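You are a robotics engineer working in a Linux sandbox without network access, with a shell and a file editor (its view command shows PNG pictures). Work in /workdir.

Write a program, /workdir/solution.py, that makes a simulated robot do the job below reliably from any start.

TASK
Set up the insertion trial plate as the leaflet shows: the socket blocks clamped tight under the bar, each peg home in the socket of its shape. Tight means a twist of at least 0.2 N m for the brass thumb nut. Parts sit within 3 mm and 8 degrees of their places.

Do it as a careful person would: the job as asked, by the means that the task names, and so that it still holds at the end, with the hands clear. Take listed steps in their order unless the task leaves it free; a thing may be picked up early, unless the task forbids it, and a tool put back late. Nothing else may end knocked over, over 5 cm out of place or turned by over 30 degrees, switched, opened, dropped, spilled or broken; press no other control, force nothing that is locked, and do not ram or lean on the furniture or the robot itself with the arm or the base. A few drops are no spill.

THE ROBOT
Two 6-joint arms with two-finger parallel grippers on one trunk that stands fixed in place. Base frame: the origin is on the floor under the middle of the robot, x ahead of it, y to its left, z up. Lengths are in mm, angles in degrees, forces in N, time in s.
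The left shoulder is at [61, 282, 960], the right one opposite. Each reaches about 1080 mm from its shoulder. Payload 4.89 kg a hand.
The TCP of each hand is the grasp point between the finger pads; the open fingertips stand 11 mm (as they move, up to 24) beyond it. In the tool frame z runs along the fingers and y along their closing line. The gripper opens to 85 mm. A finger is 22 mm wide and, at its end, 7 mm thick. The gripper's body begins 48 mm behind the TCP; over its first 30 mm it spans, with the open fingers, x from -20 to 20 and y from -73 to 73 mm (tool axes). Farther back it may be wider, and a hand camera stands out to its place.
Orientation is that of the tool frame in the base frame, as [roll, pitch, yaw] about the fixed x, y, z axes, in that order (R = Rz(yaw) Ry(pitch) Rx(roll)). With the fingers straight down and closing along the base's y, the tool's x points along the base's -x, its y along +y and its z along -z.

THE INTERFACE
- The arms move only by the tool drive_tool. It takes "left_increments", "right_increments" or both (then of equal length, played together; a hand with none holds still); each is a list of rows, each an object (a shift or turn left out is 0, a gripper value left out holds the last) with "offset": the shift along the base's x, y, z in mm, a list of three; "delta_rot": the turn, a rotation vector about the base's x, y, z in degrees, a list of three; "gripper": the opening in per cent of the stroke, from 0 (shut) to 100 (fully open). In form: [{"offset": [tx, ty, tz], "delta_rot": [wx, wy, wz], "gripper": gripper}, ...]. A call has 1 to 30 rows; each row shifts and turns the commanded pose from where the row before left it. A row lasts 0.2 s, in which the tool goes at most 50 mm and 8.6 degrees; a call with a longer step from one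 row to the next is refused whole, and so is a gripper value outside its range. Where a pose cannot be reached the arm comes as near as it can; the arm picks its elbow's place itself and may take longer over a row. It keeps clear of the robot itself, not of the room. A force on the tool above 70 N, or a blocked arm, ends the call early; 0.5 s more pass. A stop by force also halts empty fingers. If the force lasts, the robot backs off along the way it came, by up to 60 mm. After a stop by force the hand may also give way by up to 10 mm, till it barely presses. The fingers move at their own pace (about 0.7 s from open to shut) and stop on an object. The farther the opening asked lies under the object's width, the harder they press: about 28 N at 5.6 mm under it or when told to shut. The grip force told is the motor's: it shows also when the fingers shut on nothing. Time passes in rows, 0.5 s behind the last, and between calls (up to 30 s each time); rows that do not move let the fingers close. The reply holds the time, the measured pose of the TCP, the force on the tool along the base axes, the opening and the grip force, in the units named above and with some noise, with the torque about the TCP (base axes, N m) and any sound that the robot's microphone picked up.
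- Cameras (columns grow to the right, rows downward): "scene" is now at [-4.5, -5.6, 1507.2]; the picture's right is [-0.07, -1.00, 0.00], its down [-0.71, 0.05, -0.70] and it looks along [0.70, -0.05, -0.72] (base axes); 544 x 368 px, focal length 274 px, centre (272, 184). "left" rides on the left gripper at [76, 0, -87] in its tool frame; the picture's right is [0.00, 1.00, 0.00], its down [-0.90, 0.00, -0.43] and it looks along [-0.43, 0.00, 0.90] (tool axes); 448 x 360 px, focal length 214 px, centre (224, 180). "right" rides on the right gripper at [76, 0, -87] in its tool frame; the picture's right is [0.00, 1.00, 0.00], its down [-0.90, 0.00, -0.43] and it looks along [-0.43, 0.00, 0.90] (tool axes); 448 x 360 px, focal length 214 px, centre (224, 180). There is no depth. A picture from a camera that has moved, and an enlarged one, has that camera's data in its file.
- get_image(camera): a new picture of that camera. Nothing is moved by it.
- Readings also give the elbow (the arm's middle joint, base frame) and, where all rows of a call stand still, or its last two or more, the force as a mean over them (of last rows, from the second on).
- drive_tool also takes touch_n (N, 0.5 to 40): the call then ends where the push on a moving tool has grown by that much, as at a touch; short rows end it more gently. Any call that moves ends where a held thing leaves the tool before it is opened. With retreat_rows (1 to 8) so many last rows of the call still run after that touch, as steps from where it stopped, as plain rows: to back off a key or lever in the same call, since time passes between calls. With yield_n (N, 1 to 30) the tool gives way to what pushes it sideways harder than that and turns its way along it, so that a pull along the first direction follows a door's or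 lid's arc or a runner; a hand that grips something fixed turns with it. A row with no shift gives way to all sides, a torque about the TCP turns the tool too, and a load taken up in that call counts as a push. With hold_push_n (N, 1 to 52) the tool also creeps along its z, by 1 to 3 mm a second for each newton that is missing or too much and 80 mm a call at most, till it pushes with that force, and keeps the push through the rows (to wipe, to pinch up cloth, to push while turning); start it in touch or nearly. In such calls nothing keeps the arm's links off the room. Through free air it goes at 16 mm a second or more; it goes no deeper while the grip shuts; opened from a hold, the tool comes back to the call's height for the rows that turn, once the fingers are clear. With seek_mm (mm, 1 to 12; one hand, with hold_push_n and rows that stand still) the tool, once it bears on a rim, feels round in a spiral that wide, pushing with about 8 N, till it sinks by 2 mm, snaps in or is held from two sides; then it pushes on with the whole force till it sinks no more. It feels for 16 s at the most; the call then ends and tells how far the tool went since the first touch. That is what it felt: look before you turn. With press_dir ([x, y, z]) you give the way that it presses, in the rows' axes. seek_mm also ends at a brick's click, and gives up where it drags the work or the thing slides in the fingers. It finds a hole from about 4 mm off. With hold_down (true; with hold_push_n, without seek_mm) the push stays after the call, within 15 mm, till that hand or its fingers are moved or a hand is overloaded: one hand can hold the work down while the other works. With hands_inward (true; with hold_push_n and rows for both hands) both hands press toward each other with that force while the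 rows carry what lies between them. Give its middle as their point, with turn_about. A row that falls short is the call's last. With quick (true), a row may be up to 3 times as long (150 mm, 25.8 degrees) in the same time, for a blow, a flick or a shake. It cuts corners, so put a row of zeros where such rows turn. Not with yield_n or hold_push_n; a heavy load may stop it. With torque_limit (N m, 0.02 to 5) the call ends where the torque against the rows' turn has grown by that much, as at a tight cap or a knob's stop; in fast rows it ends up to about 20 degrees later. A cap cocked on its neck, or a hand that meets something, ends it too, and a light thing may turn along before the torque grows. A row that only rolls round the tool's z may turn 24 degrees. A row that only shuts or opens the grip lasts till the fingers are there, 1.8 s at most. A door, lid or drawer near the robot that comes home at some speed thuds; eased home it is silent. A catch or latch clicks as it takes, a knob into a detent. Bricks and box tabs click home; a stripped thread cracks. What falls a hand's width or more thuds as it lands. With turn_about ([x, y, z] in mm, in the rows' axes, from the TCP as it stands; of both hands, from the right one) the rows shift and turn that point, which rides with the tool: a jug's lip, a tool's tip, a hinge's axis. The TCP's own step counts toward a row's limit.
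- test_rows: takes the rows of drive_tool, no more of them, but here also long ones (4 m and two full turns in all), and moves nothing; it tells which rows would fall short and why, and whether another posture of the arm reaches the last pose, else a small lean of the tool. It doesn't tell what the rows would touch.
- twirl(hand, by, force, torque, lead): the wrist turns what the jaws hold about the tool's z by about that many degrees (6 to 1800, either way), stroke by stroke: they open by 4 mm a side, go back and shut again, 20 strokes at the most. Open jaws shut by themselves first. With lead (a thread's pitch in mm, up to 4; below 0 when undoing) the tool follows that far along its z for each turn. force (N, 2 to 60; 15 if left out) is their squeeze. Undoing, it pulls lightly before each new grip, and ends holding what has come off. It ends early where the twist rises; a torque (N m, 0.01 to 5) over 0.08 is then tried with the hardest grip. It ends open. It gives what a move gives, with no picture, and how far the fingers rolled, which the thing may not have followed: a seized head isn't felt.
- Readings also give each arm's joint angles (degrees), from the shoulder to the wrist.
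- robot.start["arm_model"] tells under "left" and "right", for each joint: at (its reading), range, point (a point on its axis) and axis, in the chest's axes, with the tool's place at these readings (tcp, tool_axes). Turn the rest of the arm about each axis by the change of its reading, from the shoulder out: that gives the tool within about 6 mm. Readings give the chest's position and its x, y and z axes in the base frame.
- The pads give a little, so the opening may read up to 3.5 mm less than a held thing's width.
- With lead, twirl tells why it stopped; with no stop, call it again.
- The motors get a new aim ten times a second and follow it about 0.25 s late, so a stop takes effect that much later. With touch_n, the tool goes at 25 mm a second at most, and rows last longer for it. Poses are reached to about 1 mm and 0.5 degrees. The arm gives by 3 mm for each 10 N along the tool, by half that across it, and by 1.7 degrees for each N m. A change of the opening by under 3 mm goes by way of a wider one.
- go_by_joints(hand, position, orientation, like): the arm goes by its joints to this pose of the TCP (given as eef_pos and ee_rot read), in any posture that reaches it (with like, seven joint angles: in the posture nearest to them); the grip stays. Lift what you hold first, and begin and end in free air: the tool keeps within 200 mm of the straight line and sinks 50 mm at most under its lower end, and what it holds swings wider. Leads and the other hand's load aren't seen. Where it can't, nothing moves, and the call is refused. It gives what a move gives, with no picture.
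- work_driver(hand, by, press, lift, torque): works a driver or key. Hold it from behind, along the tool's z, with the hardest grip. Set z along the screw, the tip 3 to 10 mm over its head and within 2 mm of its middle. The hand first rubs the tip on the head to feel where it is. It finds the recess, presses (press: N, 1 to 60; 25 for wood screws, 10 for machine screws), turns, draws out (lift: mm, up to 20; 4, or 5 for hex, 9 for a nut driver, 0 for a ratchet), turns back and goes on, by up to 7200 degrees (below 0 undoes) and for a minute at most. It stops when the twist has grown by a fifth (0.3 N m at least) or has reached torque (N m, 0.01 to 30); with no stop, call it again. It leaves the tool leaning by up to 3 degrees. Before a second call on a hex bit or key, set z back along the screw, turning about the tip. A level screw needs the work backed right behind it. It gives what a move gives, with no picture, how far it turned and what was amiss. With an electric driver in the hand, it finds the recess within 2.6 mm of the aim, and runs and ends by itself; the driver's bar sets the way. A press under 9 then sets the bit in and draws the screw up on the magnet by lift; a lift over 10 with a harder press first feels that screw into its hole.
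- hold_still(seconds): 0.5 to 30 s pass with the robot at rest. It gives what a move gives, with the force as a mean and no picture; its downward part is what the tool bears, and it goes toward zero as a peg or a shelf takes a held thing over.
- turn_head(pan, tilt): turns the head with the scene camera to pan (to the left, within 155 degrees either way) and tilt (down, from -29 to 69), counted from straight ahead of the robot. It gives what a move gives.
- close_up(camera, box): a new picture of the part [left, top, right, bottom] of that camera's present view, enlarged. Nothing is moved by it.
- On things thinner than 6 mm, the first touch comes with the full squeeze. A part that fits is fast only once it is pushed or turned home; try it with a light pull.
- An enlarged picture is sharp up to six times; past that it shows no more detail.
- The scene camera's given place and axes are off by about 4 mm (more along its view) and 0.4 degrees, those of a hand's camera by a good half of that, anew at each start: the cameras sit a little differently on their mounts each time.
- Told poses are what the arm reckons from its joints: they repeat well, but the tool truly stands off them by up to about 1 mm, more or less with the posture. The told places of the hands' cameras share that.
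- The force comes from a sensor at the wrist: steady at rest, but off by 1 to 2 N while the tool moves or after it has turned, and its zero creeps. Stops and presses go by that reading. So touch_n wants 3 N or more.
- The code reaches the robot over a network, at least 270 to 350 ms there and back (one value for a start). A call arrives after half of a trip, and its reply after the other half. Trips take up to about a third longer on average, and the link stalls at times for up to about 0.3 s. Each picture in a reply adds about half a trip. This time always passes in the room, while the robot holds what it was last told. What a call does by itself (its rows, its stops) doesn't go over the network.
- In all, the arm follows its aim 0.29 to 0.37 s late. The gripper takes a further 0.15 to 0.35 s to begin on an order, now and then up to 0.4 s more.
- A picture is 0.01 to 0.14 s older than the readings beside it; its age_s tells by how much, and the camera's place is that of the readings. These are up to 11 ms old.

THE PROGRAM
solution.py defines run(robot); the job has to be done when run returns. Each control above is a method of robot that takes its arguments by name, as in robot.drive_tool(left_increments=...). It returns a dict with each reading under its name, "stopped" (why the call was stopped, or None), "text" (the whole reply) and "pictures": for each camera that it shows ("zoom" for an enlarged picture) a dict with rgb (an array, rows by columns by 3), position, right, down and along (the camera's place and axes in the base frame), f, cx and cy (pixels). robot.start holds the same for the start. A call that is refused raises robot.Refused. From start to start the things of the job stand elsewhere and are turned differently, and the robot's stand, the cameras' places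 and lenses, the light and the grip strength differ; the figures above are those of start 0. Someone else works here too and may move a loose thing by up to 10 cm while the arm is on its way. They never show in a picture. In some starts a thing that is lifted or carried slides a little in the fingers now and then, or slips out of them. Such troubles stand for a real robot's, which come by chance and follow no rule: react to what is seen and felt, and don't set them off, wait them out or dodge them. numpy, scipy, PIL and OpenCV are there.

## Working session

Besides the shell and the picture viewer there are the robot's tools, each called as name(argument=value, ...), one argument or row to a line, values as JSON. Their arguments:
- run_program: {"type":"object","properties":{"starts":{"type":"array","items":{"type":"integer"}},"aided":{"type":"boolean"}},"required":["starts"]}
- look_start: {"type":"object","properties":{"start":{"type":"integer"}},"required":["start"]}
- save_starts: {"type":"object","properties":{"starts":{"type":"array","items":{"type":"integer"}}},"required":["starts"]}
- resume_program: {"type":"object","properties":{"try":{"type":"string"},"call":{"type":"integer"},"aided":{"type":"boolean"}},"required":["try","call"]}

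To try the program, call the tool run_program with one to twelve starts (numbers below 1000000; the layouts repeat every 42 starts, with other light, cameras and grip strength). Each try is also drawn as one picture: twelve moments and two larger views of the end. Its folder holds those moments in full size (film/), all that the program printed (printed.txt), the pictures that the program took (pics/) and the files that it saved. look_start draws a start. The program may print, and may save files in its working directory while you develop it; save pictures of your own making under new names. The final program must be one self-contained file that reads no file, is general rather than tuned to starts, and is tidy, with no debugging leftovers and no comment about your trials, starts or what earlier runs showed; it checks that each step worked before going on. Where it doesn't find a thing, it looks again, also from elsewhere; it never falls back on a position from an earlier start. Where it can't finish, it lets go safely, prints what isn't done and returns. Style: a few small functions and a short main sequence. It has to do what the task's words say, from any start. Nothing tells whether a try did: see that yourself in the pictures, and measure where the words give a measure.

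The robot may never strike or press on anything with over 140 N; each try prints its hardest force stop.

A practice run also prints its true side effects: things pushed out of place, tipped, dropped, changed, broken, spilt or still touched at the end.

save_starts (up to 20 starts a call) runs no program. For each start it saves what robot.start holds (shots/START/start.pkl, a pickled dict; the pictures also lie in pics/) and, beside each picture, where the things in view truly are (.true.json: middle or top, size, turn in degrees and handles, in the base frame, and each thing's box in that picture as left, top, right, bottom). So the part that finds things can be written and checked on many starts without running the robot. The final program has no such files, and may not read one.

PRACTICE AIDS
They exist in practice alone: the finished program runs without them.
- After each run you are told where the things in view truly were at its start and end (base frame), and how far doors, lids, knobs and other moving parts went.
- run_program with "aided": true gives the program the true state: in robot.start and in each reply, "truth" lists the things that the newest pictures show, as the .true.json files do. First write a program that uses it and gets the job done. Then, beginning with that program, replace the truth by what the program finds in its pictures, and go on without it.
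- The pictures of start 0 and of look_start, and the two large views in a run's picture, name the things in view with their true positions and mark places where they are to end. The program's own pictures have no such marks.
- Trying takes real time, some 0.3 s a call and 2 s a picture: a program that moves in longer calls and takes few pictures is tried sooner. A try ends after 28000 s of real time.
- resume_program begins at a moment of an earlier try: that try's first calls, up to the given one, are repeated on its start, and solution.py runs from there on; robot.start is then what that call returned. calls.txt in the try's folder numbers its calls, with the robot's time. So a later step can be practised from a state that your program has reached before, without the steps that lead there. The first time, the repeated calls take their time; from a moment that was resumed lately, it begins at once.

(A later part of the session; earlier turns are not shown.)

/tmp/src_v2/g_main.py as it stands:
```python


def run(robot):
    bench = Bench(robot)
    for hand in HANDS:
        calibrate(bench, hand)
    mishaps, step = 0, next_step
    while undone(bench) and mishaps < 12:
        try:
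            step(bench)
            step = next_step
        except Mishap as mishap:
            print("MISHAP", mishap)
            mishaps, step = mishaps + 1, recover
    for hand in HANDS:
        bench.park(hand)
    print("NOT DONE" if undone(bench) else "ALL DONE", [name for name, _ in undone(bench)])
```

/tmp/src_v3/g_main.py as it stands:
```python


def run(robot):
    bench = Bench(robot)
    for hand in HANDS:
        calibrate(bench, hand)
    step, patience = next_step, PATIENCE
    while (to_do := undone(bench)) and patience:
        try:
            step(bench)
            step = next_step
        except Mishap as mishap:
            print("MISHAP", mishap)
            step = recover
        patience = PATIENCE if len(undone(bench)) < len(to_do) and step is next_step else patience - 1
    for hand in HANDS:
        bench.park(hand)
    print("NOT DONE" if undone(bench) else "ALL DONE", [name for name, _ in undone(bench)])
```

```bash
cd /workdir && cat src/g_main.py && sed -n 900,1640p solution.py
```

```text
def run(robot):
    bench = Bench(robot)
    worked, fewest, patience = attempt(calibrate, bench), np.inf, PATIENCE
    while undone(bench) and patience:
        worked = attempt(next_step if worked else recover, bench)
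        patience = PATIENCE if len(undone(bench)) < fewest else patience - 1
        fewest = min(fewest, len(undone(bench)))
    if not attempt(withdraw, bench):
        attempt(withdraw, bench)
    left = [name for name, _ in undone(bench)] + ["make sure that the nuts are tight"] * (bench.tight is False)
    print("Not done: " + ", ".join(left) if left else "The plate is set up.")
        """How far a body with these points is sunk in the things or floats above them."""
        return abs((self.read(self.ground, points) - points[:, 2]).max())

    def cost(self, tool, width):
        """The cost of the hand coming as near to the things as it does at this pose."""
        points = apply(tool, hand_points(width))
        cells = self.cells(points) @ [self.SIZE[1], 1]
        return sum(cost for margin, cost in MARGINS.items() if (points[:, 2] < self.padded[margin].take(cells)).any())


class Bench:
    """The two arms, and what is known of the things on the table."""

    def __init__(self, robot):
        self.robot = robot
        self.arms = {hand: Arm(robot, hand) for hand in HANDS}
        self.plate, self.holder = Thing("plate", PLATE), Thing("peg holder", HOLDER, "orange")
        self.leaflet = Thing("leaflet", LEAFLET)
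        self.blocks = [Thing(f"{colour} block", BLOCKS[colour], colour, self.plate,
                             shift(POCKET_X - 11, y, -POCKET_DEPTH) @ turn(-90 * Z), POCKET_DEPTH)
                       for (colour, _), y in zip(LEAFLET_ORDER, POCKET_YS)]
        level = TONGUE_HEIGHT - POCKET_DEPTH
        self.bar = Thing("bar", BAR, "black", self.plate, shift(STUD_X, 0, level) @ turn(90 * Z), STUD_HEIGHT - level)
        level += BAR_HEIGHT
        self.nuts = [Thing(f"{hand} nut", NUT, "brass", self.plate, shift(STUD_X, y, level), STUD_HEIGHT - level,
                           THREAD_START) for hand, y in zip(HANDS, STUD_YS)]
        in_socket = shift(0, 0, BLOCK_HEIGHT - SOCKET_DEPTH)
        self.pegs = [Thing(f"{name} peg", PEGS[name], None, block, in_socket, SOCKET_DEPTH)
                     for (_, name), block in zip(LEAFLET_ORDER, self.blocks)]
        self.parts = self.blocks + [self.bar] + self.nuts + self.pegs
        self.tight = None   # once the nuts are turned home: whether both were felt to hold the twist
        self.mat = None     # the corners of the work surface
        self.upset = False  # after a setback, parts are also looked for lying on their sides

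    def known(self, *but):
        things = [self.plate, self.holder, self.leaflet] + self.parts
        return [thing for thing in things if thing.pose is not None and thing not in but]

    def missing(self, among=None):
        return [thing for thing in among or [self.holder] + self.parts if thing.pose is None]

    def loose(self):
        return [part for part in self.parts if part.pose is not None and not part.home]

    def aloft(self, arm, tool):
        """The pose over this one at which the hand and its load pass above the things."""
        outline = arm.outline()
        tool = raised(tool, max(0, TRAVEL_Z - apply(tool, outline)[:, 2].min()))
        inward = unit((shoulder(arm.hand) - tool[:3, 3]) * [1, 1, 0])
        for _ in range(40):
            if self.leaflet.pose is not None and self.leaflet.distance(apply(tool, outline)).min() < 1:
                tool = shift(-3 * X) @ tool
            elif posture(arm.hand, tool)[0] > ARM_LENGTH:
                tool = shift(3 * inward) @ tool
            else:
                break
        return tool

    def travel(self, arm, target):
        """Straight up out of the things, and then to above the target."""
        start = self.aloft(arm, arm.tool)
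        rise = [raised(arm.tool, min(start[2, 3] - arm.tool[2, 3], 40))]
        path = poses_between(arm.hand, start, self.aloft(arm, target), 42)
        stopped = arm.move(rise + [self.aloft(arm, pose) for pose in path], 49)
        if stopped:
            raise Mishap(f"the {arm.hand} arm was stopped: {stopped}")

    def drive(self, rows, **options):
        """Plays each hand's rows together. Returns why they were stopped, or None."""
        count = max(map(len, rows.values()))
        rows = {hand + "_increments": some + [{}] * (count - len(some)) for hand, some in rows.items()}
        reply = self.robot.drive_tool(**rows, **options)
        for arm in self.arms.values():
            arm.note(reply)
        return reply["stopped"]

    def park(self, hand):
        rest = tool_pose([430, 590 * SIDE[hand], 1020])
        if np.linalg.norm((self.arms[hand].tool - rest)[:3, 3]) > 20:
            self.travel(self.arms[hand], rest)

    def go_over(self, hand, target):
        """Parks the other arm and takes this one, with open fingers, to above the target."""
        self.park(HANDS[hand == HANDS[0]])
        arm = self.arms[hand]
        self.travel(arm, target)
        if arm.opening < STROKE - 3:
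            arm.set_opening(STROKE)
        return arm

    def views_of(self, point, radius, height=TRAVEL_Z + 15, yaws=(-65, 0, 65), hand=None):
        """Views of the point, by default from the hand on its side, so far as that can get there."""
        hand = hand or HANDS[int(point[1] < 0)]
        tools = [tool for tool in (viewpoint(hand, point, height, yaw) for yaw in yaws) if tool is not None]
        return [self.go_over(hand, tool).look(point, radius, self.known(self.plate, self.holder)) for tool in tools]

    def explain(self, views, sought):
        """Takes what is known out of the views; but the plate stays for a block, whose outline may be a pocket's."""
        for view, thing in product(views, self.known(self.plate) if sought in self.blocks else self.known()):
            if thing is self.leaflet:
                view.cover(thing.shape.solids, thing.pose)
            else:
                view.explain(thing.shape, thing.pose)


# ------------------------------------------------------------------ finding things


def head_views(bench):
    for hand in HANDS:
        bench.park(hand)
    bench.robot.turn_head(pan=0, tilt=44)
    whole = bench.robot.get_image(camera="scene")["pictures"]["scene"]
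    centres = [np.array([775, y, TABLE_Z + 20]) for y in (380, -40, -460)]
    pictures = [zoom(bench.robot, "scene", View(whole, told_camera(whole)), at, 205) for at in centres]
    return [View(picture, told_camera(picture)) for picture in pictures]


def hand_views(bench):
    centres = [np.array([x, y, TABLE_Z]) for y in (450, 150, -150, -450) for x in (700, 920)]
    return [view for at in centres for view in bench.views_of(at, 190, TABLE_Z + 260, [0])]


def near_views(bench):
    """Views of the places around which things were lost."""
    centres = []
    for thing in bench.missing():
        if thing.last is not None and all(np.linalg.norm((thing.last[:3, 3] - at)[:2]) > 90 for at in centres):
            centres.append(np.append(thing.last[:2, 3], TABLE_Z))
    return [view for at in centres for view in bench.views_of(at, 190, TABLE_Z + 230)]


def table_map(views, xs, ys, z):
    """The table seen from above, as hue, saturation and brightness (the usual one is 1); NaN where unseen."""
    points = grid(xs, ys, [z])
    rgb = np.full((len(points), 3), np.nan, np.float32)
    for view in views:
        rows, cols, seen = view.lookup(points)
        rgb[seen] = view.smooth[rows[seen], cols[seen]]
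    hsv = cv2.cvtColor(np.nan_to_num(rgb)[None], cv2.COLOR_RGB2HSV)[0] + 0 * rgb
    hsv[:, 2] /= np.nanmedian(hsv[:, 2])
    return points.reshape(len(xs), len(ys), 3), hsv.reshape(len(xs), len(ys), 3)


def blobs(points, mask):
    """The points of each connected patch of the mask."""
    mask = cv2.morphologyEx(mask.astype(np.uint8), cv2.MORPH_CLOSE, np.ones((3, 3)))
    count, labels = cv2.connectedComponents(cv2.morphologyEx(mask, cv2.MORPH_OPEN, np.ones((3, 3))))
    return [points[labels == label] for label in range(1, count)]


def sight_plate(bench, arm, rough):
    """The plate's x, y and turn as this hand sees it, or None. As the hand turns, the plate seems
    to move by as much as the hand stands off its told pose; that is corrected too."""
    poses, shifts = [rough @ turn(yaw * Z) for yaw in span(2.5, 0.5)], grid(span(26, 2), span(26, 2), [0])
    seen, terms = [], [0.2 * np.eye(4)[2:]]
    for view in bench.views_of(apply(rough, 60 * SIDE[arm.hand] * Y), 150, yaws=(-90, 0, 90), hand=arm.hand):
        score, pose = settle(PLATE, [view], search(PLATE, [view], poses, shifts, 1.2)[0][1])
        if score > GOOD_MATCH:
            seen.append(pose)
            terms.append(np.hstack([np.eye(2), -(view.camera @ inv(arm.mount))[:2, :2]]))
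    if not seen:
        return None
    x, y, *offset = np.linalg.lstsq(np.vstack(terms), np.ravel([(0, 0)] + [pose[:2, 3] for pose in seen]), None)[0]
    arm.offset = arm.offset @ shift(*offset, 0)
    return np.array([x, y, np.mean([np.degrees(pose[1, 0]) for pose in seen])])


def find_plate(bench, views):
    level = TABLE_Z + PLATE_HEIGHT
    poses = [shift(850, 0, level) @ turn(yaw * Z) for yaw in span(15, 1.5)]
    rough = search(PLATE, views, poses, grid(span(150, 4), span(300, 4), [0]), 2.5)[0][1]
    sights = {arm: sight for arm in bench.arms.values() if (sight := sight_plate(bench, arm, rough)) is not None}
    if sights:
        x, y, yaw = np.mean(list(sights.values()), 0)
        bench.plate.pose = shift(x, y, level) @ turn(yaw * Z)
        for arm, sight in sights.items():   # from now on both hands see it at the same place
            arm.base = shift(x - sight[0], y - sight[1], 0) @ arm.base


def align(views, plate):
    """Shifts the views so that they show the plate where the hand's close look has found it."""
    seen = search(PLATE, views, [plate.pose], grid(span(26, 1), span(26, 1), [0]), 1.2)[0][1]
    for view in views:
        view.camera = shift((plate.pose - seen)[:3, 3]) @ view.camera


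def find_mat(bench, views):
    """It is the big patch of the most usual colour."""
    points, hsv = table_map(views, np.arange(480, TABLE_X[1], 4), np.arange(*TABLE_Y, 4), TABLE_Z)
    tint = hsv[..., 1:2] * np.stack([np.cos(np.radians(hsv[..., 0])), np.sin(np.radians(hsv[..., 0]))], -1)
    usual = np.nanmedian(tint[points[..., 0] > 650], 0)
    alike = (np.linalg.norm(tint - usual, axis=2) < 0.35 * np.linalg.norm(usual)) & (hsv[..., 2] > 0.6)
    patch = max(blobs(points, alike), key=len)
    bench.mat = cv2.convexHull(patch[:, :2].astype(np.float32))[:, 0]


def find_leaflet(bench, views):
    """Its foot is a line with white behind it but not before it; from there it leans back."""
    points, hsv = table_map(views, np.arange(780, 1260, 3), np.arange(*TABLE_Y, 3), TABLE_Z)
    pale = hsv[..., 2] * (1 - hsv[..., 1])
    white = np.nan_to_num(np.clip(pale / np.nanmedian(pale) - 1.1, 0, 0.4))
    white[bench.plate.distance(points + [-12, 0, 6]) < 12] = 0
    foot, found = np.zeros((161, 161), np.float32), []
    foot[75:80, 10:151], foot[81:86, 10:151] = -1, 1
    for yaw in span(20, 0.5):
        contrast = cv2.filter2D(white, -1, cv2.warpAffine(foot, cv2.getRotationMatrix2D((80, 80), yaw, 1), foot.shape))
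        found.append((contrast.max(), shift(points.reshape(-1, 3)[contrast.argmax()]) @ turn(yaw * Z)))
    bench.leaflet.pose = max(found, key=first)[1] @ turn(25 * Y)


def painted_spots(views, thing):
    """Where the views show patches of the thing's colour, those of about its size first."""
    points, hsv = table_map(views, np.arange(*TABLE_X, 2), np.arange(*TABLE_Y, 2), TABLE_Z + 12)
    (low, high), *others = PAINTS[thing.paint]
    mask = (hsv[..., 0] - low) % 360 <= high - low
    for channel, (low, high) in enumerate(others, 1):
        mask &= (hsv[..., channel] >= low) & (hsv[..., channel] <= high)
    length, width, height = np.ptp(thing.shape.solids[0].corners, axis=0)
    area = max(length, width) * (min(length, width) + height)
    sized = [(abs(np.log(4 * len(patch) / area)), patch.mean(0)) for patch in blobs(points, mask)]
    return [spot for misfit, spot in sorted(sized, key=first) if misfit < 1.5]


def peg_spots(bench, views, attitudes):
    """Where the views show something like a peg in one of these attitudes, the clearest first."""
    relief, found = Relief(bench.known(bench.leaflet)), []
    bench.explain(views, bench.pegs[0])
    for centre in grid(np.arange(*TABLE_X, 45), np.arange(*TABLE_Y, 45), [TABLE_Z]):
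        showing = [view for view in views if view.lookup(centre[None] + 10 * Z)[2].all()]
        spots = spots_around(centre, 21, 3)
        spots = spots[bench.leaflet.distance(spots) > 10]
        off_mat = cv2.pointPolygonTest(bench.mat, centre[:2], True) < -5
        for pose in [ANY_PEG.resting(attitude) for attitude in attitudes if showing and len(spots)]:
            shifts = relief.rests(apply(pose, ANY_PEG.hull[::3]), spots) - centre
            score, pose = search(ANY_PEG, showing, [shift(centre) @ pose], shifts, 2)[0]
            found.append((score - 0.1 * off_mat, ANY_PEG.middle(pose)))
    spots = []
    for _, spot in sorted(found, key=first, reverse=True)[:400]:
        if all(np.linalg.norm((spot - other)[:2]) > 28 for other in spots):
            spots.append(spot)
    return spots


def unclaimed(bench, spots, margin):
    """Those spots at which no known part is."""
    others = bench.known(bench.plate, bench.holder)
    return [spot for spot in spots if all(other.distance(spot) > margin for other in others)]


def identify(bench, things, views, spot):
    """Which of the things the views show best near the spot, as (match, pose, thing)."""
    bench.explain(views, things[0])
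    relief, found = Relief(bench.known(bench.leaflet)), []
    for thing in things:
        radius, attitudes = 17 + thing.shape.radius(np.eye(4)) / 3, [np.eye(4)] + thing.shape.fallen * bench.upset
        score, pose = find(thing.shape, views, relief, spots_around(spot, radius), attitudes)
        if thing.last is not None and np.linalg.norm((thing.shape.middle(thing.last) - spot)[:2]) < radius:
            score, pose = max((score, pose), settle(thing.shape, views, thing.last), key=first)
        found.append((score, pose, thing))
        if bench.upset and score < SURE_MATCH:
            score, pose = find_propped(thing.shape, views, relief, spots_around(spot, radius, 4), pose)
            found.append((score - 0.06 - 0.02 * max(relief.misfit(apply(pose, thing.shape.hull)) - 2, 0), pose, thing))
    return max(found, key=first)


def inspect(bench, things, spot):
    """Takes a close look at the spot. The thing that it shows best, if any, gets its pose."""
    size = max(thing.shape.radius(np.eye(4)) for thing in things)
    views = bench.views_of(spot, min(size + 42, 170))
    if views:
        score, pose, thing = identify(bench, things, views, spot)
        if score > GOOD_MATCH:
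            thing.pose = thing.shape.usual_twin(pose)
< truncated lines 288-409 >
...[:, 0])
        for side, hand in enumerate(HANDS):
            tools = pose @ held[some]
            length, _, _, twist = posture(hand, raised(tools, 40))
            strain = (twist / 120) ** 2 + np.maximum(length - 795, 0) / 10
            row[some, side] += np.where(reachable(hand, tools) & (length < ARM_LENGTH), strain, np.inf)
    return costs


def cheapest_route(costs, ends):
    """The cheapest chain of moves from pose 0, as (grasp, pose) indices, given the cost of
    each grasp at each pose and that of ending at each pose."""
    to_go, stages = ends, []
    for _ in range(4):
        onward = costs + to_go[:, None]
        through = costs + onward.min(0) + MOVE_COST
        stages.append((through.argmin(1), onward.argmin(0)))
        to_go = np.minimum(ends, through.min(1))
    route, pose = [], 0
    for best_grasp, best_pose in reversed(stages if np.isfinite(to_go[0]) else []):
        if not np.isfinite(ends[pose]):
            route.append((best_grasp[pose], best_pose[best_grasp[pose]]))
            pose = route[-1][1]
    return route


def plan_move(bench, part, goals, rough):
    """The next move on the part's way to one of the goals, as (hand, grasp, pose, whether
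    that is a goal), or None. A part is put down on the way if one grasp can't do it all."""
    relief, grasps = Relief(bench.known(part)), grasps_of(part.shape, rough)
    poses = [part.pose] + goals + stopovers(bench, part.shape, [np.eye(4)] if part.upright else part.shape.fallen)
    ends = np.full(len(poses), np.inf)
    ends[1:1 + len(goals)] = [angle_between(part.pose, goal) / 90 for goal in goals]
    costs, checked = grasp_costs(grasps, poses), set()
    useful = np.flatnonzero(np.isfinite(costs).any((0, 2)))
    costs, grasps = costs[:, useful], [grasps[k] for k in useful]
    while grasps and (route := cheapest_route(costs.reshape(len(poses), -1), ends)):
        unchecked = {0, *(index for _, index in route)} - checked
        if not unchecked:
            (grasp, hand), index = divmod(route[0][0], 2), route[0][1]
            return HANDS[hand], grasps[grasp], poses[index], len(route) == 1
        for index in unchecked:
            for k in np.flatnonzero(np.isfinite(costs[index]).any(1)):
                costs[index, k] += relief.cost(poses[index] @ grasps[k].tool, grasps[k].width)
        checked |= unchecked
    return None

# ------------------------------------------------------------------ handling parts

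PUSH = {"hold_push_n": 10, "press_dir": [0, 0, -1]}


def look_at(arm, part, pose, margin, things):
    radius = np.linalg.norm(np.ptp(part.shape.corners, axis=0)) / 2
    return arm.look(part.shape.middle(pose), min(radius + margin, 150), things)


def accept(part, found, least):
    score, pose = found
    if score < least:
        part.lose()
        raise Mishap(f"the {part.name} isn't where it should be")
    part.pose = part.shape.nearest_twin(pose, part.pose)


def look_again(bench, arm, part):
    """Renews the pose of a loose part that should lie under the hand."""
    views = [look_at(arm, part, part.pose, 22, bench.known(part))]
    accept(part, find_again(bench, part, views, part.pose), GOOD_MATCH)


def confirm(bench, arm, part):
    """Renews the pose of a part that should be just where it is thought to be."""
    views = [look_at(arm, part, part.pose, 12, bench.known(part))]
    accept(part, settle(part.shape, views, part.pose), 0.7 * GOOD_MATCH)


def lower(arm, tool):
    """Goes down to this pose, which should be free."""
    stopped = arm.move([tool], 5, touch_n=7)
    if stopped and arm.tool[2, 3] > tool[2, 3] + 2.5:
        raise Mishap(f"the {arm.hand} hand was stopped: {stopped}")


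def pick(bench, part, goals, rough):
    """Takes up the part. Returns the arm, the part's next pose, and whether that is a goal."""
    for _ in range(3):
        planned, move = part.pose, plan_move(bench, part, goals, rough)
        if move is None:
            raise Mishap(f"no grasp takes the {part.name} where it has to go")
        hand, grasp, target, arrives = move
        arm = bench.go_over(hand, part.pose @ grasp.tool)
        look_again(bench, arm, part)
        if part.is_near(planned, 3, 4):
            break
    arm.set_opening(grasp.width + 2 * GAP)
    lower(arm, raised(part.pose @ grasp.tool, 32))
    confirm(bench, arm, part)
    lower(arm, part.pose @ grasp.tool)
    arm.set_opening(0)
    if not -(11 if rough else 4.5) < arm.opening - grasp.width < (6 if rough else 2.5):
        arm.set_opening(grasp.width + 2 * GAP)
        raise Mishap(f"the fingers missed the {part.name}")
    arm.load, arm.load_pose, arm.load_width = part, inv(grasp.tool), arm.opening
    part.lose()
    return arm, target, arrives


def check_hold(bench, arm):
    """Renews the pose of the held part in the fingers, where it may have slid. Returns the view."""
    part, expected = arm.load, arm.tool @ arm.load_pose
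    view = look_at(arm, part, expected, 25, bench.known(part.seat))
    expected, closing = arm.tool @ arm.load_pose, arm.tool[:3, 1]
    pads = frame(apply(arm.tool, 12 * Z), closing, unit(Z - closing[2] * closing))
    same = fit(part.shape, [view], expected, pads, (1.2, 0.6, 0.1, 0.4, 1.2, 0.4))
    slid = fit(part.shape, [view], expected, pads, (9, 0.6, 9, 0.4, 14, 0.4))
    score, pose = slid if slid[0] > same[0] + 0.06 else same
    if score > 0.7 * GOOD_MATCH:
        arm.load_pose = inv(arm.tool) @ pose
    view.cover(part.shape.solids, arm.tool @ arm.load_pose)
    return view


def bring(bench, arm, target, height):
    """Takes the held part to this height over the target. Returns a view of both."""
    bench.travel(arm, target @ inv(arm.load_pose))
    check_hold(bench, arm)
    arm.load.last = raised(target, arm.load.thread)
    lower(arm, raised(target, height) @ inv(arm.load_pose))
    return check_hold(bench, arm)


def release(bench, arm, pose):
    arm.set_opening(arm.opening + 2 * GAP)
    arm.load.pose, arm.load = pose, None
    bench.go_over(arm.hand, arm.tool)


def put_down(bench, arm, target):
    part = arm.load
    bring(bench, arm, target, 9)
    arm.move([raised(target, -7) @ inv(arm.load_pose)], 2.5, touch_n=5)
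    release(bench, arm, target)
    look_again(bench, arm, part)


def fit_in(bench, arm, target):
    """Pushes the held part into its seat; if it stays on the rim, it feels for the way in."""
    part, seat = arm.load, arm.load.seat
    view = bring(bench, arm, target, part.depth + 7)
    if seat in bench.blocks:    # which have some play in their pockets
        _, seen = fit(seat.shape, [view], seat.pose, shift(target[:3, 3]), (2.2, 2.2, 0.1, 0.1, 0.1, 0.6))
        target = seen @ inv(seat.pose) @ target
    tool = raised(target, part.thread) @ inv(arm.load_pose)
    arm.move([raised(tool, part.depth - part.thread + 3), tool], 2.5, touch_n=8)
    arm.drive(3 * STILL, **PUSH)
    if arm.tool[2, 3] > tool[2, 3] + 1.8:
        arm.drive(3 * STILL, **PUSH, seek_mm=3)
    if arm.tool[2, 3] > tool[2, 3] + min(0.55 * (part.depth - part.thread), 7):
        raise Mishap(f"the {part.name} didn't go in")
    release(bench, arm, raised(target, part.thread))
    confirm(bench, arm, part)


def carry(bench, part, goals, deliver):
    """Takes the part to one of the goals, by way of the table if one grasp can't do it all."""
    for _ in range(4):
        arm, target, arrives = pick(bench, part, goals, rough=deliver is put_down)
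        (deliver if arrives else put_down)(bench, arm, target)
        if arrives:
            return
    raise Mishap(f"the {part.name} gets no nearer to its place")


def set_aside(bench, part):
    """Stands the part upright on a free spot. Loose parts that leave no room for the hand go first."""
    gaps = [(other.distance(apply(part.pose, part.shape.hull)).min(), other) for other in bench.loose()]
    for other in [part] + [other for gap, other in sorted(gaps, key=first) if gap < 70 and other is not part]:
        goals = stopovers(bench, other.shape, [np.eye(4)])
        if plan_move(bench, other, goals, rough=True):
            return carry(bench, other, goals, put_down)
    raise Mishap(f"the hands can't get at the {part.name}")


def let_go(bench, arm):
    """Puts what the hand still holds down on a free spot, or notes where it has fallen."""
    if arm.load and arm.opening > arm.load_width / 2:
        relief, grasp = Relief(bench.known()), Grasp(inv(arm.load_pose), round(arm.opening))
        poses = stopovers(bench, arm.load.shape, [np.eye(4)] + arm.load.shape.fallen)
        costs = grasp_costs([grasp], poses)[:, 0, HANDS.index(arm.hand)]
        costs += [min(relief.cost(pose @ grasp.tool, grasp.width), 99) for pose in poses]
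        put_down(bench, arm, poses[costs.argmin()])
    elif arm.load:
        way = (arm.tool - arm.load.last)[:3, 3] * [1, 1, 0]
        arm.load.last = shift(unit(way) * max(0, np.linalg.norm(way) - 70)) @ arm.load.last
    arm.load = None


# ------------------------------------------------------------------ the steps

PATIENCE = 14   # so many tries in a row may bring the job no further
SWING = 40      # a stroke turns the hand from this far back to this far on


def calibrate(bench):
    for hand in HANDS:
        for x, y in ((720, 200), (660, 420), (760, 0)):
            if bench.go_over(hand, tool_pose([x, y * SIDE[hand], 900])).calibrate():
                break


def is_in_the_way(bench, other, part):
    """Whether that other part lies on the plate, or where the fingers have to turn this one."""
    points = apply(other.pose, other.shape.hull) * [1, 1, 0] + (TABLE_Z + 3) * Z
    by_stud = part in bench.nuts and np.linalg.norm((points - part.goal[:3, 3])[:, :2], axis=1).min() < 38
    return by_stud or bench.plate.distance(points).min() < -1


def install(bench, part):
    """One step nearer: clears the part's place, stands it where it can be gripped, or fits it."""
    goals = [part.goal @ twin for twin in part.shape.twins]
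    in_the_way = [other for other in bench.loose() if other is not part and is_in_the_way(bench, other, part)]
    if in_the_way or not part.upright or not plan_move(bench, part, goals, rough=False):
        return set_aside(bench, (in_the_way + [part])[0])
    carry(bench, part, goals, fit_in)
    if not part.home:
        raise Mishap(f"the {part.name} doesn't sit right")


def grip_on(hand, nut):
    """The tool's pose round the nut, as upright as the arm's reach allows."""
    outward = unit((nut.middle - shoulder(hand)) * [1, 1, 0])
    for lean in range(16):
        tool = tool_pose(nut.pose[:3, 3] + 10 * Z, lean * np.cross(outward, Z))
        tool = tool @ shift(0, 0, 6.5 - lean / 3 - fingertip(NUT_WIDTH))
        if reachable(hand, raised(tool, nut.goal[2, 3] + nut.thread - nut.pose[2, 3])):
            break
    return tool


def run_down(bench, arm, nut):
    """Turns the nut down to just above the bar. The open fingers stay round it."""
    bench.travel(arm, grip_on(arm.hand, nut))
    arm.set_opening(NUT_WIDTH + 2 * GAP)
    lower(arm, raised(grip_on(arm.hand, nut), 25))
    confirm(bench, arm, nut)
    lower(arm, grip_on(arm.hand, nut))
    while (turns := (nut.pose[2, 3] - nut.goal[2, 3] - 0.5) / THREAD_PITCH) > 0.1:
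        rolled, stopped = arm.twirl(360 * min(turns, 1))
        nut.pose = raised(nut.pose, -THREAD_PITCH * rolled / 360)
        lower(arm, grip_on(arm.hand, nut))
        if rolled < 6 or "torque asked for" in stopped:
            if turns - rolled / 360 > 1:
                raise Mishap(f"the {nut.name} doesn't turn freely")
            return


def stroke(bench, pace, hands=HANDS, **options):
    """Both hands grip their nuts anew, and these turn on by pace degrees a row, or slip
    round a nut that is tight. Tells whether the torque stopped them."""
    grips = {hand: grip_on(hand, nut) for hand, nut in zip(HANDS, bench.nuts)}

    def roll(hands, angles):
        return {hand: bench.arms[hand].rows([grips[hand] @ turn(angle * Z) for angle in angles]) for hand in hands}

    stopped = (bench.drive(roll(HANDS, [-SWING])) or bench.drive(dict.fromkeys(HANDS, grip_rows(0)))
               or bench.drive(roll(hands, np.arange(pace - SWING, SWING, pace)), **options) or "")
    held = all(abs(arm.opening - NUT_WIDTH) < 4 for arm in bench.arms.values())
    bench.drive(dict.fromkeys(HANDS, grip_rows(NUT_WIDTH + 2 * GAP)))
    if not held or stopped and "torque grew" not in stopped:
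        raise Mishap(stopped or "the fingers missed a nut")
    return bool(stopped)


def clamp(bench):
    """One nut tightened alone would lever the bar up and work the other loose, so both hands
    turn at once, as hard as the fingers can. Then each tries whether its nut holds the twist."""
    bench.park("right")
    for arm, nut in zip(bench.arms.values(), bench.nuts):
        run_down(bench, arm, nut)
    for margin in (0.06, 0.04, 0.02, 0):    # for the noise of the wrist's sensor
        for pace in 5 * [7.5] + 10 * [3]:
            stroke(bench, pace)
        if tight := all(stroke(bench, 4, [hand], torque_limit=TIGHT + margin) for hand in HANDS):
            break
    for _ in range(5):  # to make up for what the tries have worked loose
        stroke(bench, 3)
    bench.tight = tight


def undone(bench):
    """The steps still to do, in the leaflet's order, as (name, part)."""
    steps = [(f"fit the {part.name}", part) for part in bench.parts if not part.home]
    if bench.tight is None:
        steps.insert(sum(part not in bench.pegs for _, part in steps), ("tighten the nuts", None))
    return steps


def next_step(bench):
    part = undone(bench)[0][1]
    if part is None:
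        clamp(bench)
    elif part.pose is not None and part.seat.pose is not None:
        install(bench, part)
    else:
        survey(bench)
        for thing in (part.seat, part):
            if thing.pose is None:
                raise Mishap(f"the {thing.name} isn't to be seen")


def recover(bench):
    """After a mishap the hands are emptied, and all that is loose is looked at anew."""
    for arm in bench.arms.values():
        let_go(bench, arm)
    bench.upset = True
    for thing in [bench.holder] + bench.loose() + bench.blocks * (not bench.bar.home):
        thing.lose()
    survey(bench)


def withdraw(bench):
    for hand, arm in bench.arms.items():
        let_go(bench, arm)
        bench.park(hand)


def attempt(step, bench):
    """Tells whether the step went through."""
    try:
        step(bench)
    except (Mishap, bench.robot.Refused) as mishap:
        print("Setback:", mishap)
        return False
    return True


def run(robot):
    bench = Bench(robot)
    worked, fewest, patience = attempt(calibrate, bench), np.inf, PATIENCE
    while undone(bench) and patience:
        worked = attempt(next_step if worked else recover, bench)
        patience = PATIENCE if len(undone(bench)) < fewest else patience - 1
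        fewest = min(fewest, len(undone(bench)))
    if not attempt(withdraw, bench):
        attempt(withdraw, bench)
```

run_program(
  starts=[20,21,22,23,24,25,26,27,28,29,30,31],
)

```text
start 20: the program ran to its end; ended at 1376 s after 421 calls; force stops 0; side effects: none; picture: runs/030_start20/film.png
truly, at the start (base frame, mm): red socket block middle [659.0, 376.0, 757.0], turned 98.0 degrees; arch peg middle [645.0, -286.0, 770.0], turned -79.0 degrees; green socket block middle [904.0, 377.0, 757.0], turned 128.0 degrees; oval peg middle [797.0, -431.0, 774.0], turned -26.0 degrees; yellow socket block middle [762.0, 325.0, 757.0], turned -65.0 degrees; keystone peg middle [751.0, 82.0, 770.0], turned 114.0 degrees; purple socket block middle [683.0, 138.0, 757.0], turned 120.0 degrees; diamond peg middle [779.0, -93.0, 770.0], turned -54.0 degrees; clamp bar middle [644.0, -84.0, 760.0], turned 88.0 degrees; brass thumb nut middle [742.0, -196.0, 747.0], turned 117.0 degrees; brass thumb nut middle [661.0, -351.0, 747.0], turned 31.0 degrees; peg holder middle [779.0, -358.0, 749.0], turned -76.0 degrees
truly, at the end (base frame, mm): red socket block middle [841.0, 96.0, 763.0], turned -91.0 degrees; green socket block middle [841.0, 32.0, 763.0], turned -91.0 degrees; yellow socket block middle [841.0, -32.0, 763.0], turned -91.0 degrees; keystone peg middle [830.0, -32.0, 784.0], turned -90.0 degrees; purple socket block middle [841.0, -96.0, 763.0], turned -90.0 degrees; diamond peg middle [830.0, -96.0, 784.0], turned -90.0 degrees; clamp bar middle [864.0, 1.0, 780.0], turned 90.0 degrees; brass thumb nut middle [864.0, -146.0, 779.0], turned -75.0 degrees
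The plate is set up.

start 21: the program ran to its end; ended at 1584 s after 468 calls; force stops 0; side effects: none; picture: runs/030_start21/film.png
truly, at the start (base frame, mm): red socket block middle [606.0, 219.0, 757.0], turned 4.0 degrees; arch peg middle [660.0, -244.0, 770.0], turned -65.0 degrees; green socket block middle [691.0, 415.0, 757.0], turned -174.0 degrees; oval peg middle [809.0, -298.0, 774.0], turned -44.0 degrees; yellow socket block middle [892.0, 296.0, 757.0], turned -121.0 degrees; keystone peg middle [602.0, -305.0, 770.0], turned -142.0 degrees; purple socket block middle [690.0, 300.0, 757.0], turned 112.0 degrees; diamond peg middle [883.0, -178.0, 770.0], turned -20.0 degrees; clamp bar middle [767.0, 94.0, 760.0], turned 85.0 degrees; brass thumb nut middle [665.0, -78.0, 747.0], turned 73.0 degrees; brass thumb nut middle [737.0, -339.0, 747.0], turned -44.0 degrees; peg holder middle [814.0, -223.0, 749.0], turned -94.0 degrees
truly, at the end (base frame, mm): red socket block middle [841.0, 196.0, 763.0], turned -91.0 degrees; green socket block middle [841.0, 132.0, 763.0], turned -90.0 degrees; yellow socket block middle [841.0, 68.0, 763.0], turned -91.0 degrees; keystone peg middle [830.0, 68.0, 784.0], turned 90.0 degrees; purple socket block middle [841.0, 4.0, 763.0], turned -91.0 degrees; diamond peg middle [830.0, 4.0, 784.0], turned -90.0 degrees; clamp bar middle [863.0, 100.0, 780.0], turned 90.0 degrees; brass thumb nut middle [864.0, -46.0, 779.0], turned -17.0 degrees
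Setback: the right arm was stopped: stopped in row 8 (right hand): the held thing left the tool; the commanded pose is now the measured one
The plate is set up.

start 22: the program ran to its end; ended at 1743 s after 553 calls; force stops 0; side effects: none; picture: runs/030_start22/film.png
truly, at the start (base frame, mm): red socket block middle [738.0, 300.0, 757.0], turned 62.0 degrees; arch peg middle [687.0, -255.0, 770.0], turned 90.0 degrees; green socket block middle [684.0, 396.0, 757.0], turned -7.0 degrees; oval peg middle [780.0, -385.0, 774.0], turned -40.0 degrees; yellow socket block middle [894.0, 259.0, 757.0], turned -65.0 degrees; keystone peg middle [715.0, -366.0, 770.0], turned 111.0 degrees; purple socket block middle [632.0, 220.0, 757.0], turned -41.0 degrees; diamond peg middle [621.0, -84.0, 770.0], turned 136.0 degrees; clamp bar middle [738.0, -29.0, 760.0], turned -83.0 degrees; brass thumb nut middle [920.0, -292.0, 747.0], turned 98.0 degrees; brass thumb nut middle [688.0, -474.0, 747.0], turned -18.0 degrees
truly, at the end (base frame, mm): red socket block middle [841.0, 96.0, 763.0], turned -91.0 degrees; arch peg middle [830.0, 96.0, 784.0], turned -90.0 degrees; green socket block middle [841.0, 32.0, 763.0], turned -91.0 degrees; oval peg middle [830.0, 32.0, 784.0], turned -91.0 degrees; yellow socket block middle [841.0, -32.0, 763.0], turned -90.0 degrees; keystone peg middle [830.0, -32.0, 784.0], turned -90.0 degrees; purple socket block middle [841.0, -96.0, 763.0], turned -90.0 degrees; diamond peg middle [830.0, -96.0, 784.0], turned 90.0 degrees; clamp bar middle [864.0, 1.0, 780.0], turned -90.0 degrees; brass thumb nut middle [864.0, -146.0, 779.0], turned -124.0 degrees
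Setback: the left arm was stopped: stopped in row 7 (left hand): the held thing left the tool; the commanded pose is now the measured one
Setback: the right arm was stopped: stopped in row 8 (right hand): the held thing left the tool; the commanded pose is now the measured one
Setback: the right arm was stopped: stopped in row 7 (right hand): the held thing left the tool; the commanded pose is now the measured one
The plate is set up.

start 23: the program ran to its end; ended at 1464 s after 437 calls; force stops 0; side effects: none; picture: runs/030_start23/film.png
truly, at the start (base frame, mm): red socket block middle [719.0, 322.0, 757.0], turned 88.0 degrees; arch peg middle [831.0, -156.0, 776.0], turned -9.0 degrees; green socket block middle [827.0, 323.0, 757.0], turned 143.0 degrees; oval peg middle [745.0, -431.0, 774.0], turned -27.0 degrees; yellow socket block middle [676.0, 252.0, 757.0], turned -81.0 degrees; keystone peg middle [826.0, -308.0, 770.0], turned -20.0 degrees; purple socket block middle [841.0, 209.0, 757.0], turned -175.0 degrees; diamond peg middle [907.0, -158.0, 770.0], turned -103.0 degrees; clamp bar middle [730.0, -12.0, 760.0], turned 103.0 degrees; brass thumb nut middle [629.0, -235.0, 747.0], turned -124.0 degrees; brass thumb nut middle [838.0, -243.0, 747.0], turned -85.0 degrees; peg holder middle [727.0, -358.0, 749.0], turned -77.0 degrees
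truly, at the end (base frame, mm): red socket block middle [841.0, 46.0, 763.0], turned -91.0 degrees; arch peg middle [830.0, 46.0, 784.0], turned -90.0 degrees; green socket block middle [841.0, -18.0, 763.0], turned -91.0 degrees; oval peg middle [830.0, -18.0, 784.0], turned -90.0 degrees; yellow socket block middle [841.0, -82.0, 763.0], turned -91.0 degrees; keystone peg middle [830.0, -82.0, 784.0], turned -90.0 degrees; purple socket block middle [841.0, -146.0, 763.0], turned -90.0 degrees; diamond peg middle [830.0, -146.0, 784.0], turned -91.0 degrees; clamp bar middle [863.0, -50.0, 780.0], turned 90.0 degrees; brass thumb nut middle [864.0, -196.0, 779.0], turned -178.0 degrees
The plate is set up.

start 24: the program ran to its end; ended at 1613 s after 481 calls; force stops 0; side effects: none; picture: runs/030_start24/film.png
truly, at the start (base frame, mm): red socket block middle [838.0, 226.0, 757.0], turned -68.0 degrees; arch peg middle [726.0, -186.0, 770.0], turned -61.0 degrees; green socket block middle [935.0, 218.0, 757.0], turned 86.0 degrees; oval peg middle [859.0, -345.0, 774.0], turned -33.0 degrees; yellow socket block middle [898.0, 325.0, 757.0], turned -167.0 degrees; keystone peg middle [725.0, 61.0, 770.0], turned -56.0 degrees; purple socket block middle [728.0, 287.0, 757.0], turned 93.0 degrees; diamond peg middle [777.0, -139.0, 770.0], turned 127.0 degrees; clamp bar middle [648.0, 11.0, 760.0], turned 82.0 degrees; brass thumb nut middle [903.0, -42.0, 747.0], turned -48.0 degrees; brass thumb nut middle [754.0, -328.0, 747.0], turned -111.0 degrees
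truly, at the end (base frame, mm): red socket block middle [841.0, 96.0, 763.0], turned -91.0 degrees; arch peg middle [831.0, 96.0, 784.0], turned -90.0 degrees; green socket block middle [841.0, 32.0, 763.0], turned -91.0 degrees; oval peg middle [830.0, 32.0, 784.0], turned -90.0 degrees; yellow socket block middle [841.0, -32.0, 763.0], turned -91.0 degrees; keystone peg middle [830.0, -32.0, 784.0], turned -90.0 degrees; purple socket block middle [841.0, -96.0, 763.0], turned -90.0 degrees; diamond peg middle [830.0, -96.0, 784.0], turned 90.0 degrees; clamp bar middle [863.0, 1.0, 780.0], turned 90.0 degrees; brass thumb nut middle [864.0, -146.0, 779.0], turned -131.0 degrees
Setback: the green block isn't where it should be
The plate is set up.

start 25: the program ran to its end; ended at 1476 s after 432 calls; force stops 0; side effects: none; picture: runs/030_start25/film.png
truly, at the start (base frame, mm): red socket block middle [771.0, -128.0, 757.0], turned 173.0 degrees; arch peg middle [771.0, -564.0, 770.0], turned 155.0 degrees; green socket block middle [833.0, 66.0, 757.0], turned 80.0 degrees; oval peg middle [841.0, -528.0, 774.0], turned -74.0 degrees; yellow socket block middle [990.0, 76.0, 757.0], turned -113.0 degrees; keystone peg middle [776.0, -192.0, 770.0], turned 81.0 degrees; purple socket block middle [723.0, 257.0, 757.0], turned 0.0 degrees; diamond peg middle [679.0, -430.0, 770.0], turned -172.0 degrees; clamp bar middle [682.0, -104.0, 760.0], turned 102.0 degrees; brass thumb nut middle [979.0, -258.0, 747.0], turned 180.0 degrees; brass thumb nut middle [795.0, -267.0, 747.0], turned -100.0 degrees
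truly, at the end (base frame, mm): red socket block middle [891.0, -54.0, 763.0], turned -91.0 degrees; green socket block middle [891.0, -118.0, 763.0], turned -91.0 degrees; yellow socket block middle [891.0, -182.0, 763.0], turned -91.0 degrees; keystone peg middle [880.0, -182.0, 784.0], turned -90.0 degrees; purple socket block middle [891.0, -246.0, 763.0], turned -90.0 degrees; diamond peg middle [881.0, -246.0, 784.0], turned -90.0 degrees; clamp bar middle [914.0, -149.0, 780.0], turned 90.0 degrees; brass thumb nut middle [914.0, -296.0, 779.0], turned 141.0 degrees
The plate is set up.

start 26: the program ran to its end; ended at 2210 s after 700 calls; force stops 0; side effects: none; picture: runs/030_start26/film.png
truly, at the start (base frame, mm): red socket block middle [927.0, 180.0, 757.0], turned -168.0 degrees; arch peg middle [794.0, -100.0, 749.0], turned 106.0 degrees; green socket block middle [971.0, 271.0, 757.0], turned 93.0 degrees; oval peg middle [761.0, -285.0, 774.0], turned -32.0 degrees; yellow socket block middle [639.0, 365.0, 757.0], turned 145.0 degrees; keystone peg middle [916.0, -405.0, 770.0], turned 19.0 degrees; purple socket block middle [673.0, 262.0, 757.0], turned 152.0 degrees; diamond peg middle [668.0, -241.0, 770.0], turned -1.0 degrees; clamp bar middle [736.0, 76.0, 760.0], turned -90.0 degrees; brass thumb nut middle [653.0, -44.0, 747.0], turned 80.0 degrees; brass thumb nut middle [930.0, -290.0, 747.0], turned 118.0 degrees; peg holder middle [750.0, -211.0, 749.0], turned -82.0 degrees
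truly, at the end (base frame, mm): red socket block middle [841.0, 196.0, 763.0], turned -91.0 degrees; green socket block middle [841.0, 132.0, 763.0], turned -91.0 degrees; oval peg middle [830.0, 132.0, 784.0], turned -91.0 degrees; yellow socket block middle [841.0, 68.0, 763.0], turned -91.0 degrees; keystone peg middle [830.0, 68.0, 784.0], turned -90.0 degrees; purple socket block middle [841.0, 4.0, 763.0], turned -91.0 degrees; diamond peg middle [830.0, 4.0, 784.0], turned 90.0 degrees; clamp bar middle [863.0, 101.0, 780.0], turned -90.0 degrees; brass thumb nut middle [864.0, -46.0, 779.0], turned -21.0 degrees
Setback: the arch peg isn't to be seen
The plate is set up.

start 27: the program ran to its end; ended at 1874 s after 583 calls; force stops 0; side effects: none; picture: runs/030_start27/film.png
truly, at the start (base frame, mm): red socket block middle [728.0, 291.0, 757.0], turned 89.0 degrees; arch peg middle [655.0, -280.0, 770.0], turned -24.0 degrees; green socket block middle [904.0, 103.0, 757.0], turned -143.0 degrees; oval peg middle [814.0, -455.0, 774.0], turned -56.0 degrees; yellow socket block middle [733.0, 117.0, 757.0], turned 110.0 degrees; keystone peg middle [896.0, -540.0, 770.0], turned -6.0 degrees; purple socket block middle [630.0, -52.0, 757.0], turned -144.0 degrees; diamond peg middle [816.0, -590.0, 770.0], turned 132.0 degrees; clamp bar middle [716.0, -105.0, 760.0], turned -81.0 degrees; brass thumb nut middle [637.0, -176.0, 747.0], turned -130.0 degrees; brass thumb nut middle [738.0, -420.0, 747.0], turned -163.0 degrees
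truly, at the end (base frame, mm): red socket block middle [841.0, -4.0, 763.0], turned -91.0 degrees; green socket block middle [841.0, -68.0, 763.0], turned -91.0 degrees; oval peg middle [830.0, -68.0, 784.0], turned -90.0 degrees; yellow socket block middle [841.0, -132.0, 763.0], turned -91.0 degrees; keystone peg middle [830.0, -132.0, 784.0], turned -90.0 degrees; purple socket block middle [841.0, -196.0, 763.0], turned -91.0 degrees; diamond peg middle [830.0, -196.0, 784.0], turned 90.0 degrees; clamp bar middle [863.0, -100.0, 780.0], turned -90.0 degrees; brass thumb nut middle [864.0, -246.0, 779.0], turned 142.0 degrees
Setback: the left arm was stopped: stopped in row 17 (left hand): the held thing left the tool; the commanded pose is now the measured one
The plate is set up.

start 28: the program ran to its end; ended at 1654 s after 489 calls; force stops 0; side effects: none; picture: runs/030_start28/film.png
truly, at the start (base frame, mm): red socket block middle [702.0, 291.0, 757.0], turned -68.0 degrees; arch peg middle [937.0, -375.0, 770.0], turned 4.0 degrees; green socket block middle [627.0, 36.0, 757.0], turned -20.0 degrees; oval peg middle [772.0, -399.0, 774.0], turned -39.0 degrees; yellow socket block middle [766.0, 161.0, 757.0], turned -2.0 degrees; keystone peg middle [745.0, -28.0, 770.0], turned -33.0 degrees; purple socket block middle [975.0, 207.0, 757.0], turned -100.0 degrees; diamond peg middle [617.0, -298.0, 770.0], turned 55.0 degrees; clamp bar middle [685.0, 8.0, 760.0], turned -88.0 degrees; brass thumb nut middle [619.0, -378.0, 747.0], turned 151.0 degrees; brass thumb nut middle [681.0, -248.0, 747.0], turned -6.0 degrees; peg holder middle [770.0, -324.0, 749.0], turned -89.0 degrees
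truly, at the end (base frame, mm): red socket block middle [841.0, 96.0, 763.0], turned -91.0 degrees; green socket block middle [841.0, 32.0, 763.0], turned -91.0 degrees; oval peg middle [830.0, 32.0, 784.0], turned -90.0 degrees; yellow socket block middle [841.0, -32.0, 763.0], turned -90.0 degrees; keystone peg middle [830.0, -32.0, 784.0], turned -90.0 degrees; purple socket block middle [841.0, -96.0, 763.0], turned -91.0 degrees; diamond peg middle [830.0, -96.0, 784.0], turned 89.0 degrees; clamp bar middle [863.0, 0.0, 780.0], turned -90.0 degrees; brass thumb nut middle [864.0, -146.0, 779.0], turned -87.0 degrees
The plate is set up.

start 29: the program ran to its end; ended at 2015 s after 632 calls; force stops 0; side effects: none; picture: runs/030_start29/film.png
truly, at the start (base frame, mm): red socket block middle [757.0, 89.0, 757.0], turned -91.0 degrees; arch peg middle [664.0, -365.0, 770.0], turned 76.0 degrees; green socket block middle [910.0, 228.0, 757.0], turned 27.0 degrees; oval peg middle [840.0, -392.0, 774.0], turned -41.0 degrees; yellow socket block middle [718.0, 182.0, 757.0], turned 21.0 degrees; keystone peg middle [728.0, -312.0, 770.0], turned -99.0 degrees; purple socket block middle [812.0, 235.0, 757.0], turned 54.0 degrees; diamond peg middle [788.0, -174.0, 770.0], turned -94.0 degrees; clamp bar middle [1017.0, -81.0, 760.0], turned 89.0 degrees; brass thumb nut middle [807.0, -35.0, 747.0], turned 36.0 degrees; brass thumb nut middle [694.0, -189.0, 747.0], turned 0.0 degrees
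truly, at the end (base frame, mm): red socket block middle [891.0, 96.0, 763.0], turned -91.0 degrees; green socket block middle [891.0, 32.0, 763.0], turned -91.0 degrees; oval peg middle [880.0, 32.0, 784.0], turned -90.0 degrees; yellow socket block middle [891.0, -32.0, 763.0], turned -91.0 degrees; keystone peg middle [880.0, -32.0, 784.0], turned -90.0 degrees; purple socket block middle [891.0, -96.0, 763.0], turned -91.0 degrees; diamond peg middle [880.0, -96.0, 784.0], turned -91.0 degrees; clamp bar middle [913.0, 0.0, 780.0], turned 90.0 degrees; brass thumb nut middle [914.0, 146.0, 779.0], turned -132.0 degrees; brass thumb nut middle [914.0, -146.0, 779.0], turned -90.0 degrees
Setback: the left arm was stopped: stopped in row 14 (left hand): the held thing left the tool; the commanded pose is now the measured one
Setback: the left arm was stopped: stopped in row 7 (left hand): the held thing left the tool; the commanded pose is now the measured one
The plate is set up.

start 30: the program ran to its end; ended at 1580 s after 484 calls; force stops 0; side effects: none; picture: runs/030_start30/film.png
truly, at the start (base frame, mm): red socket block middle [811.0, 283.0, 757.0], turned -19.0 degrees; arch peg middle [920.0, -351.0, 770.0], turned 150.0 degrees; green socket block middle [801.0, 100.0, 757.0], turned -45.0 degrees; oval peg middle [780.0, -485.0, 774.0], turned -40.0 degrees; yellow socket block middle [687.0, 162.0, 757.0], turned 142.0 degrees; keystone peg middle [930.0, -166.0, 770.0], turned 168.0 degrees; purple socket block middle [621.0, -63.0, 757.0], turned 64.0 degrees; diamond peg middle [790.0, -284.0, 770.0], turned 30.0 degrees; clamp bar middle [705.0, -92.0, 760.0], turned -88.0 degrees; brass thumb nut middle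 [675.0, -421.0, 747.0], turned 65.0 degrees; brass thumb nut middle [686.0, -321.0, 747.0], turned -177.0 degrees; peg holder middle [780.0, -410.0, 749.0], turned -90.0 degrees
truly, at the end (base frame, mm): red socket block middle [841.0, -4.0, 763.0], turned -91.0 degrees; arch peg middle [830.0, -4.0, 784.0], turned -90.0 degrees; green socket block middle [841.0, -68.0, 763.0], turned -91.0 degrees; oval peg middle [830.0, -68.0, 784.0], turned -90.0 degrees; yellow socket block middle [841.0, -132.0, 763.0], turned -91.0 degrees; keystone peg middle [830.0, -132.0, 784.0], turned -90.0 degrees; purple socket block middle [841.0, -196.0, 763.0], turned -91.0 degrees; diamond peg middle [830.0, -196.0, 784.0], turned 90.0 degrees; clamp bar middle [863.0, -99.0, 780.0], turned -90.0 degrees; brass thumb nut middle [864.0, -246.0, 779.0], turned -39.0 degrees
Setback: the right arm was stopped: stopped in row 8 (right hand): the held thing left the tool; the commanded pose is now the measured one
The plate is set up.

start 31: the program ran to its end; ended at 1685 s after 524 calls; force stops 0; side effects: none; picture: runs/030_start31/film.png
truly, at the start (base frame, mm): red socket block middle [791.0, 235.0, 757.0], turned 37.0 degrees; arch peg middle [665.0, -179.0, 770.0], turned -75.0 degrees; green socket block middle [945.0, 122.0, 757.0], turned -83.0 degrees; oval peg middle [792.0, -460.0, 774.0], turned -34.0 degrees; yellow socket block middle [677.0, 313.0, 757.0], turned 169.0 degrees; keystone peg middle [622.0, -121.0, 770.0], turned 115.0 degrees; purple socket block middle [692.0, 117.0, 757.0], turned -121.0 degrees; diamond peg middle [859.0, -282.0, 770.0], turned 105.0 degrees; clamp bar middle [714.0, -223.0, 760.0],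 turned 93.0 degrees; brass thumb nut middle [956.0, -413.0, 747.0], turned -5.0 degrees; brass thumb nut middle [726.0, -526.0, 747.0], turned 95.0 degrees
truly, at the end (base frame, mm): red socket block middle [841.0, 46.0, 763.0], turned -91.0 degrees; arch peg middle [830.0, 46.0, 784.0], turned -90.0 degrees; green socket block middle [841.0, -18.0, 763.0], turned -91.0 degrees; oval peg middle [830.0, -18.0, 784.0], turned -90.0 degrees; yellow socket block middle [841.0, -82.0, 763.0], turned -90.0 degrees; keystone peg middle [830.0, -82.0, 784.0], turned -90.0 degrees; purple socket block middle [841.0, -146.0, 763.0], turned -91.0 degrees; diamond peg middle [830.0, -146.0, 784.0], turned 91.0 degrees; clamp bar middle [863.0, -50.0, 780.0], turned 90.0 degrees; brass thumb nut middle [864.0, -196.0, 779.0], turned 12.0 degrees
Setback: the red block isn't where it should be
The plate is set up.
```

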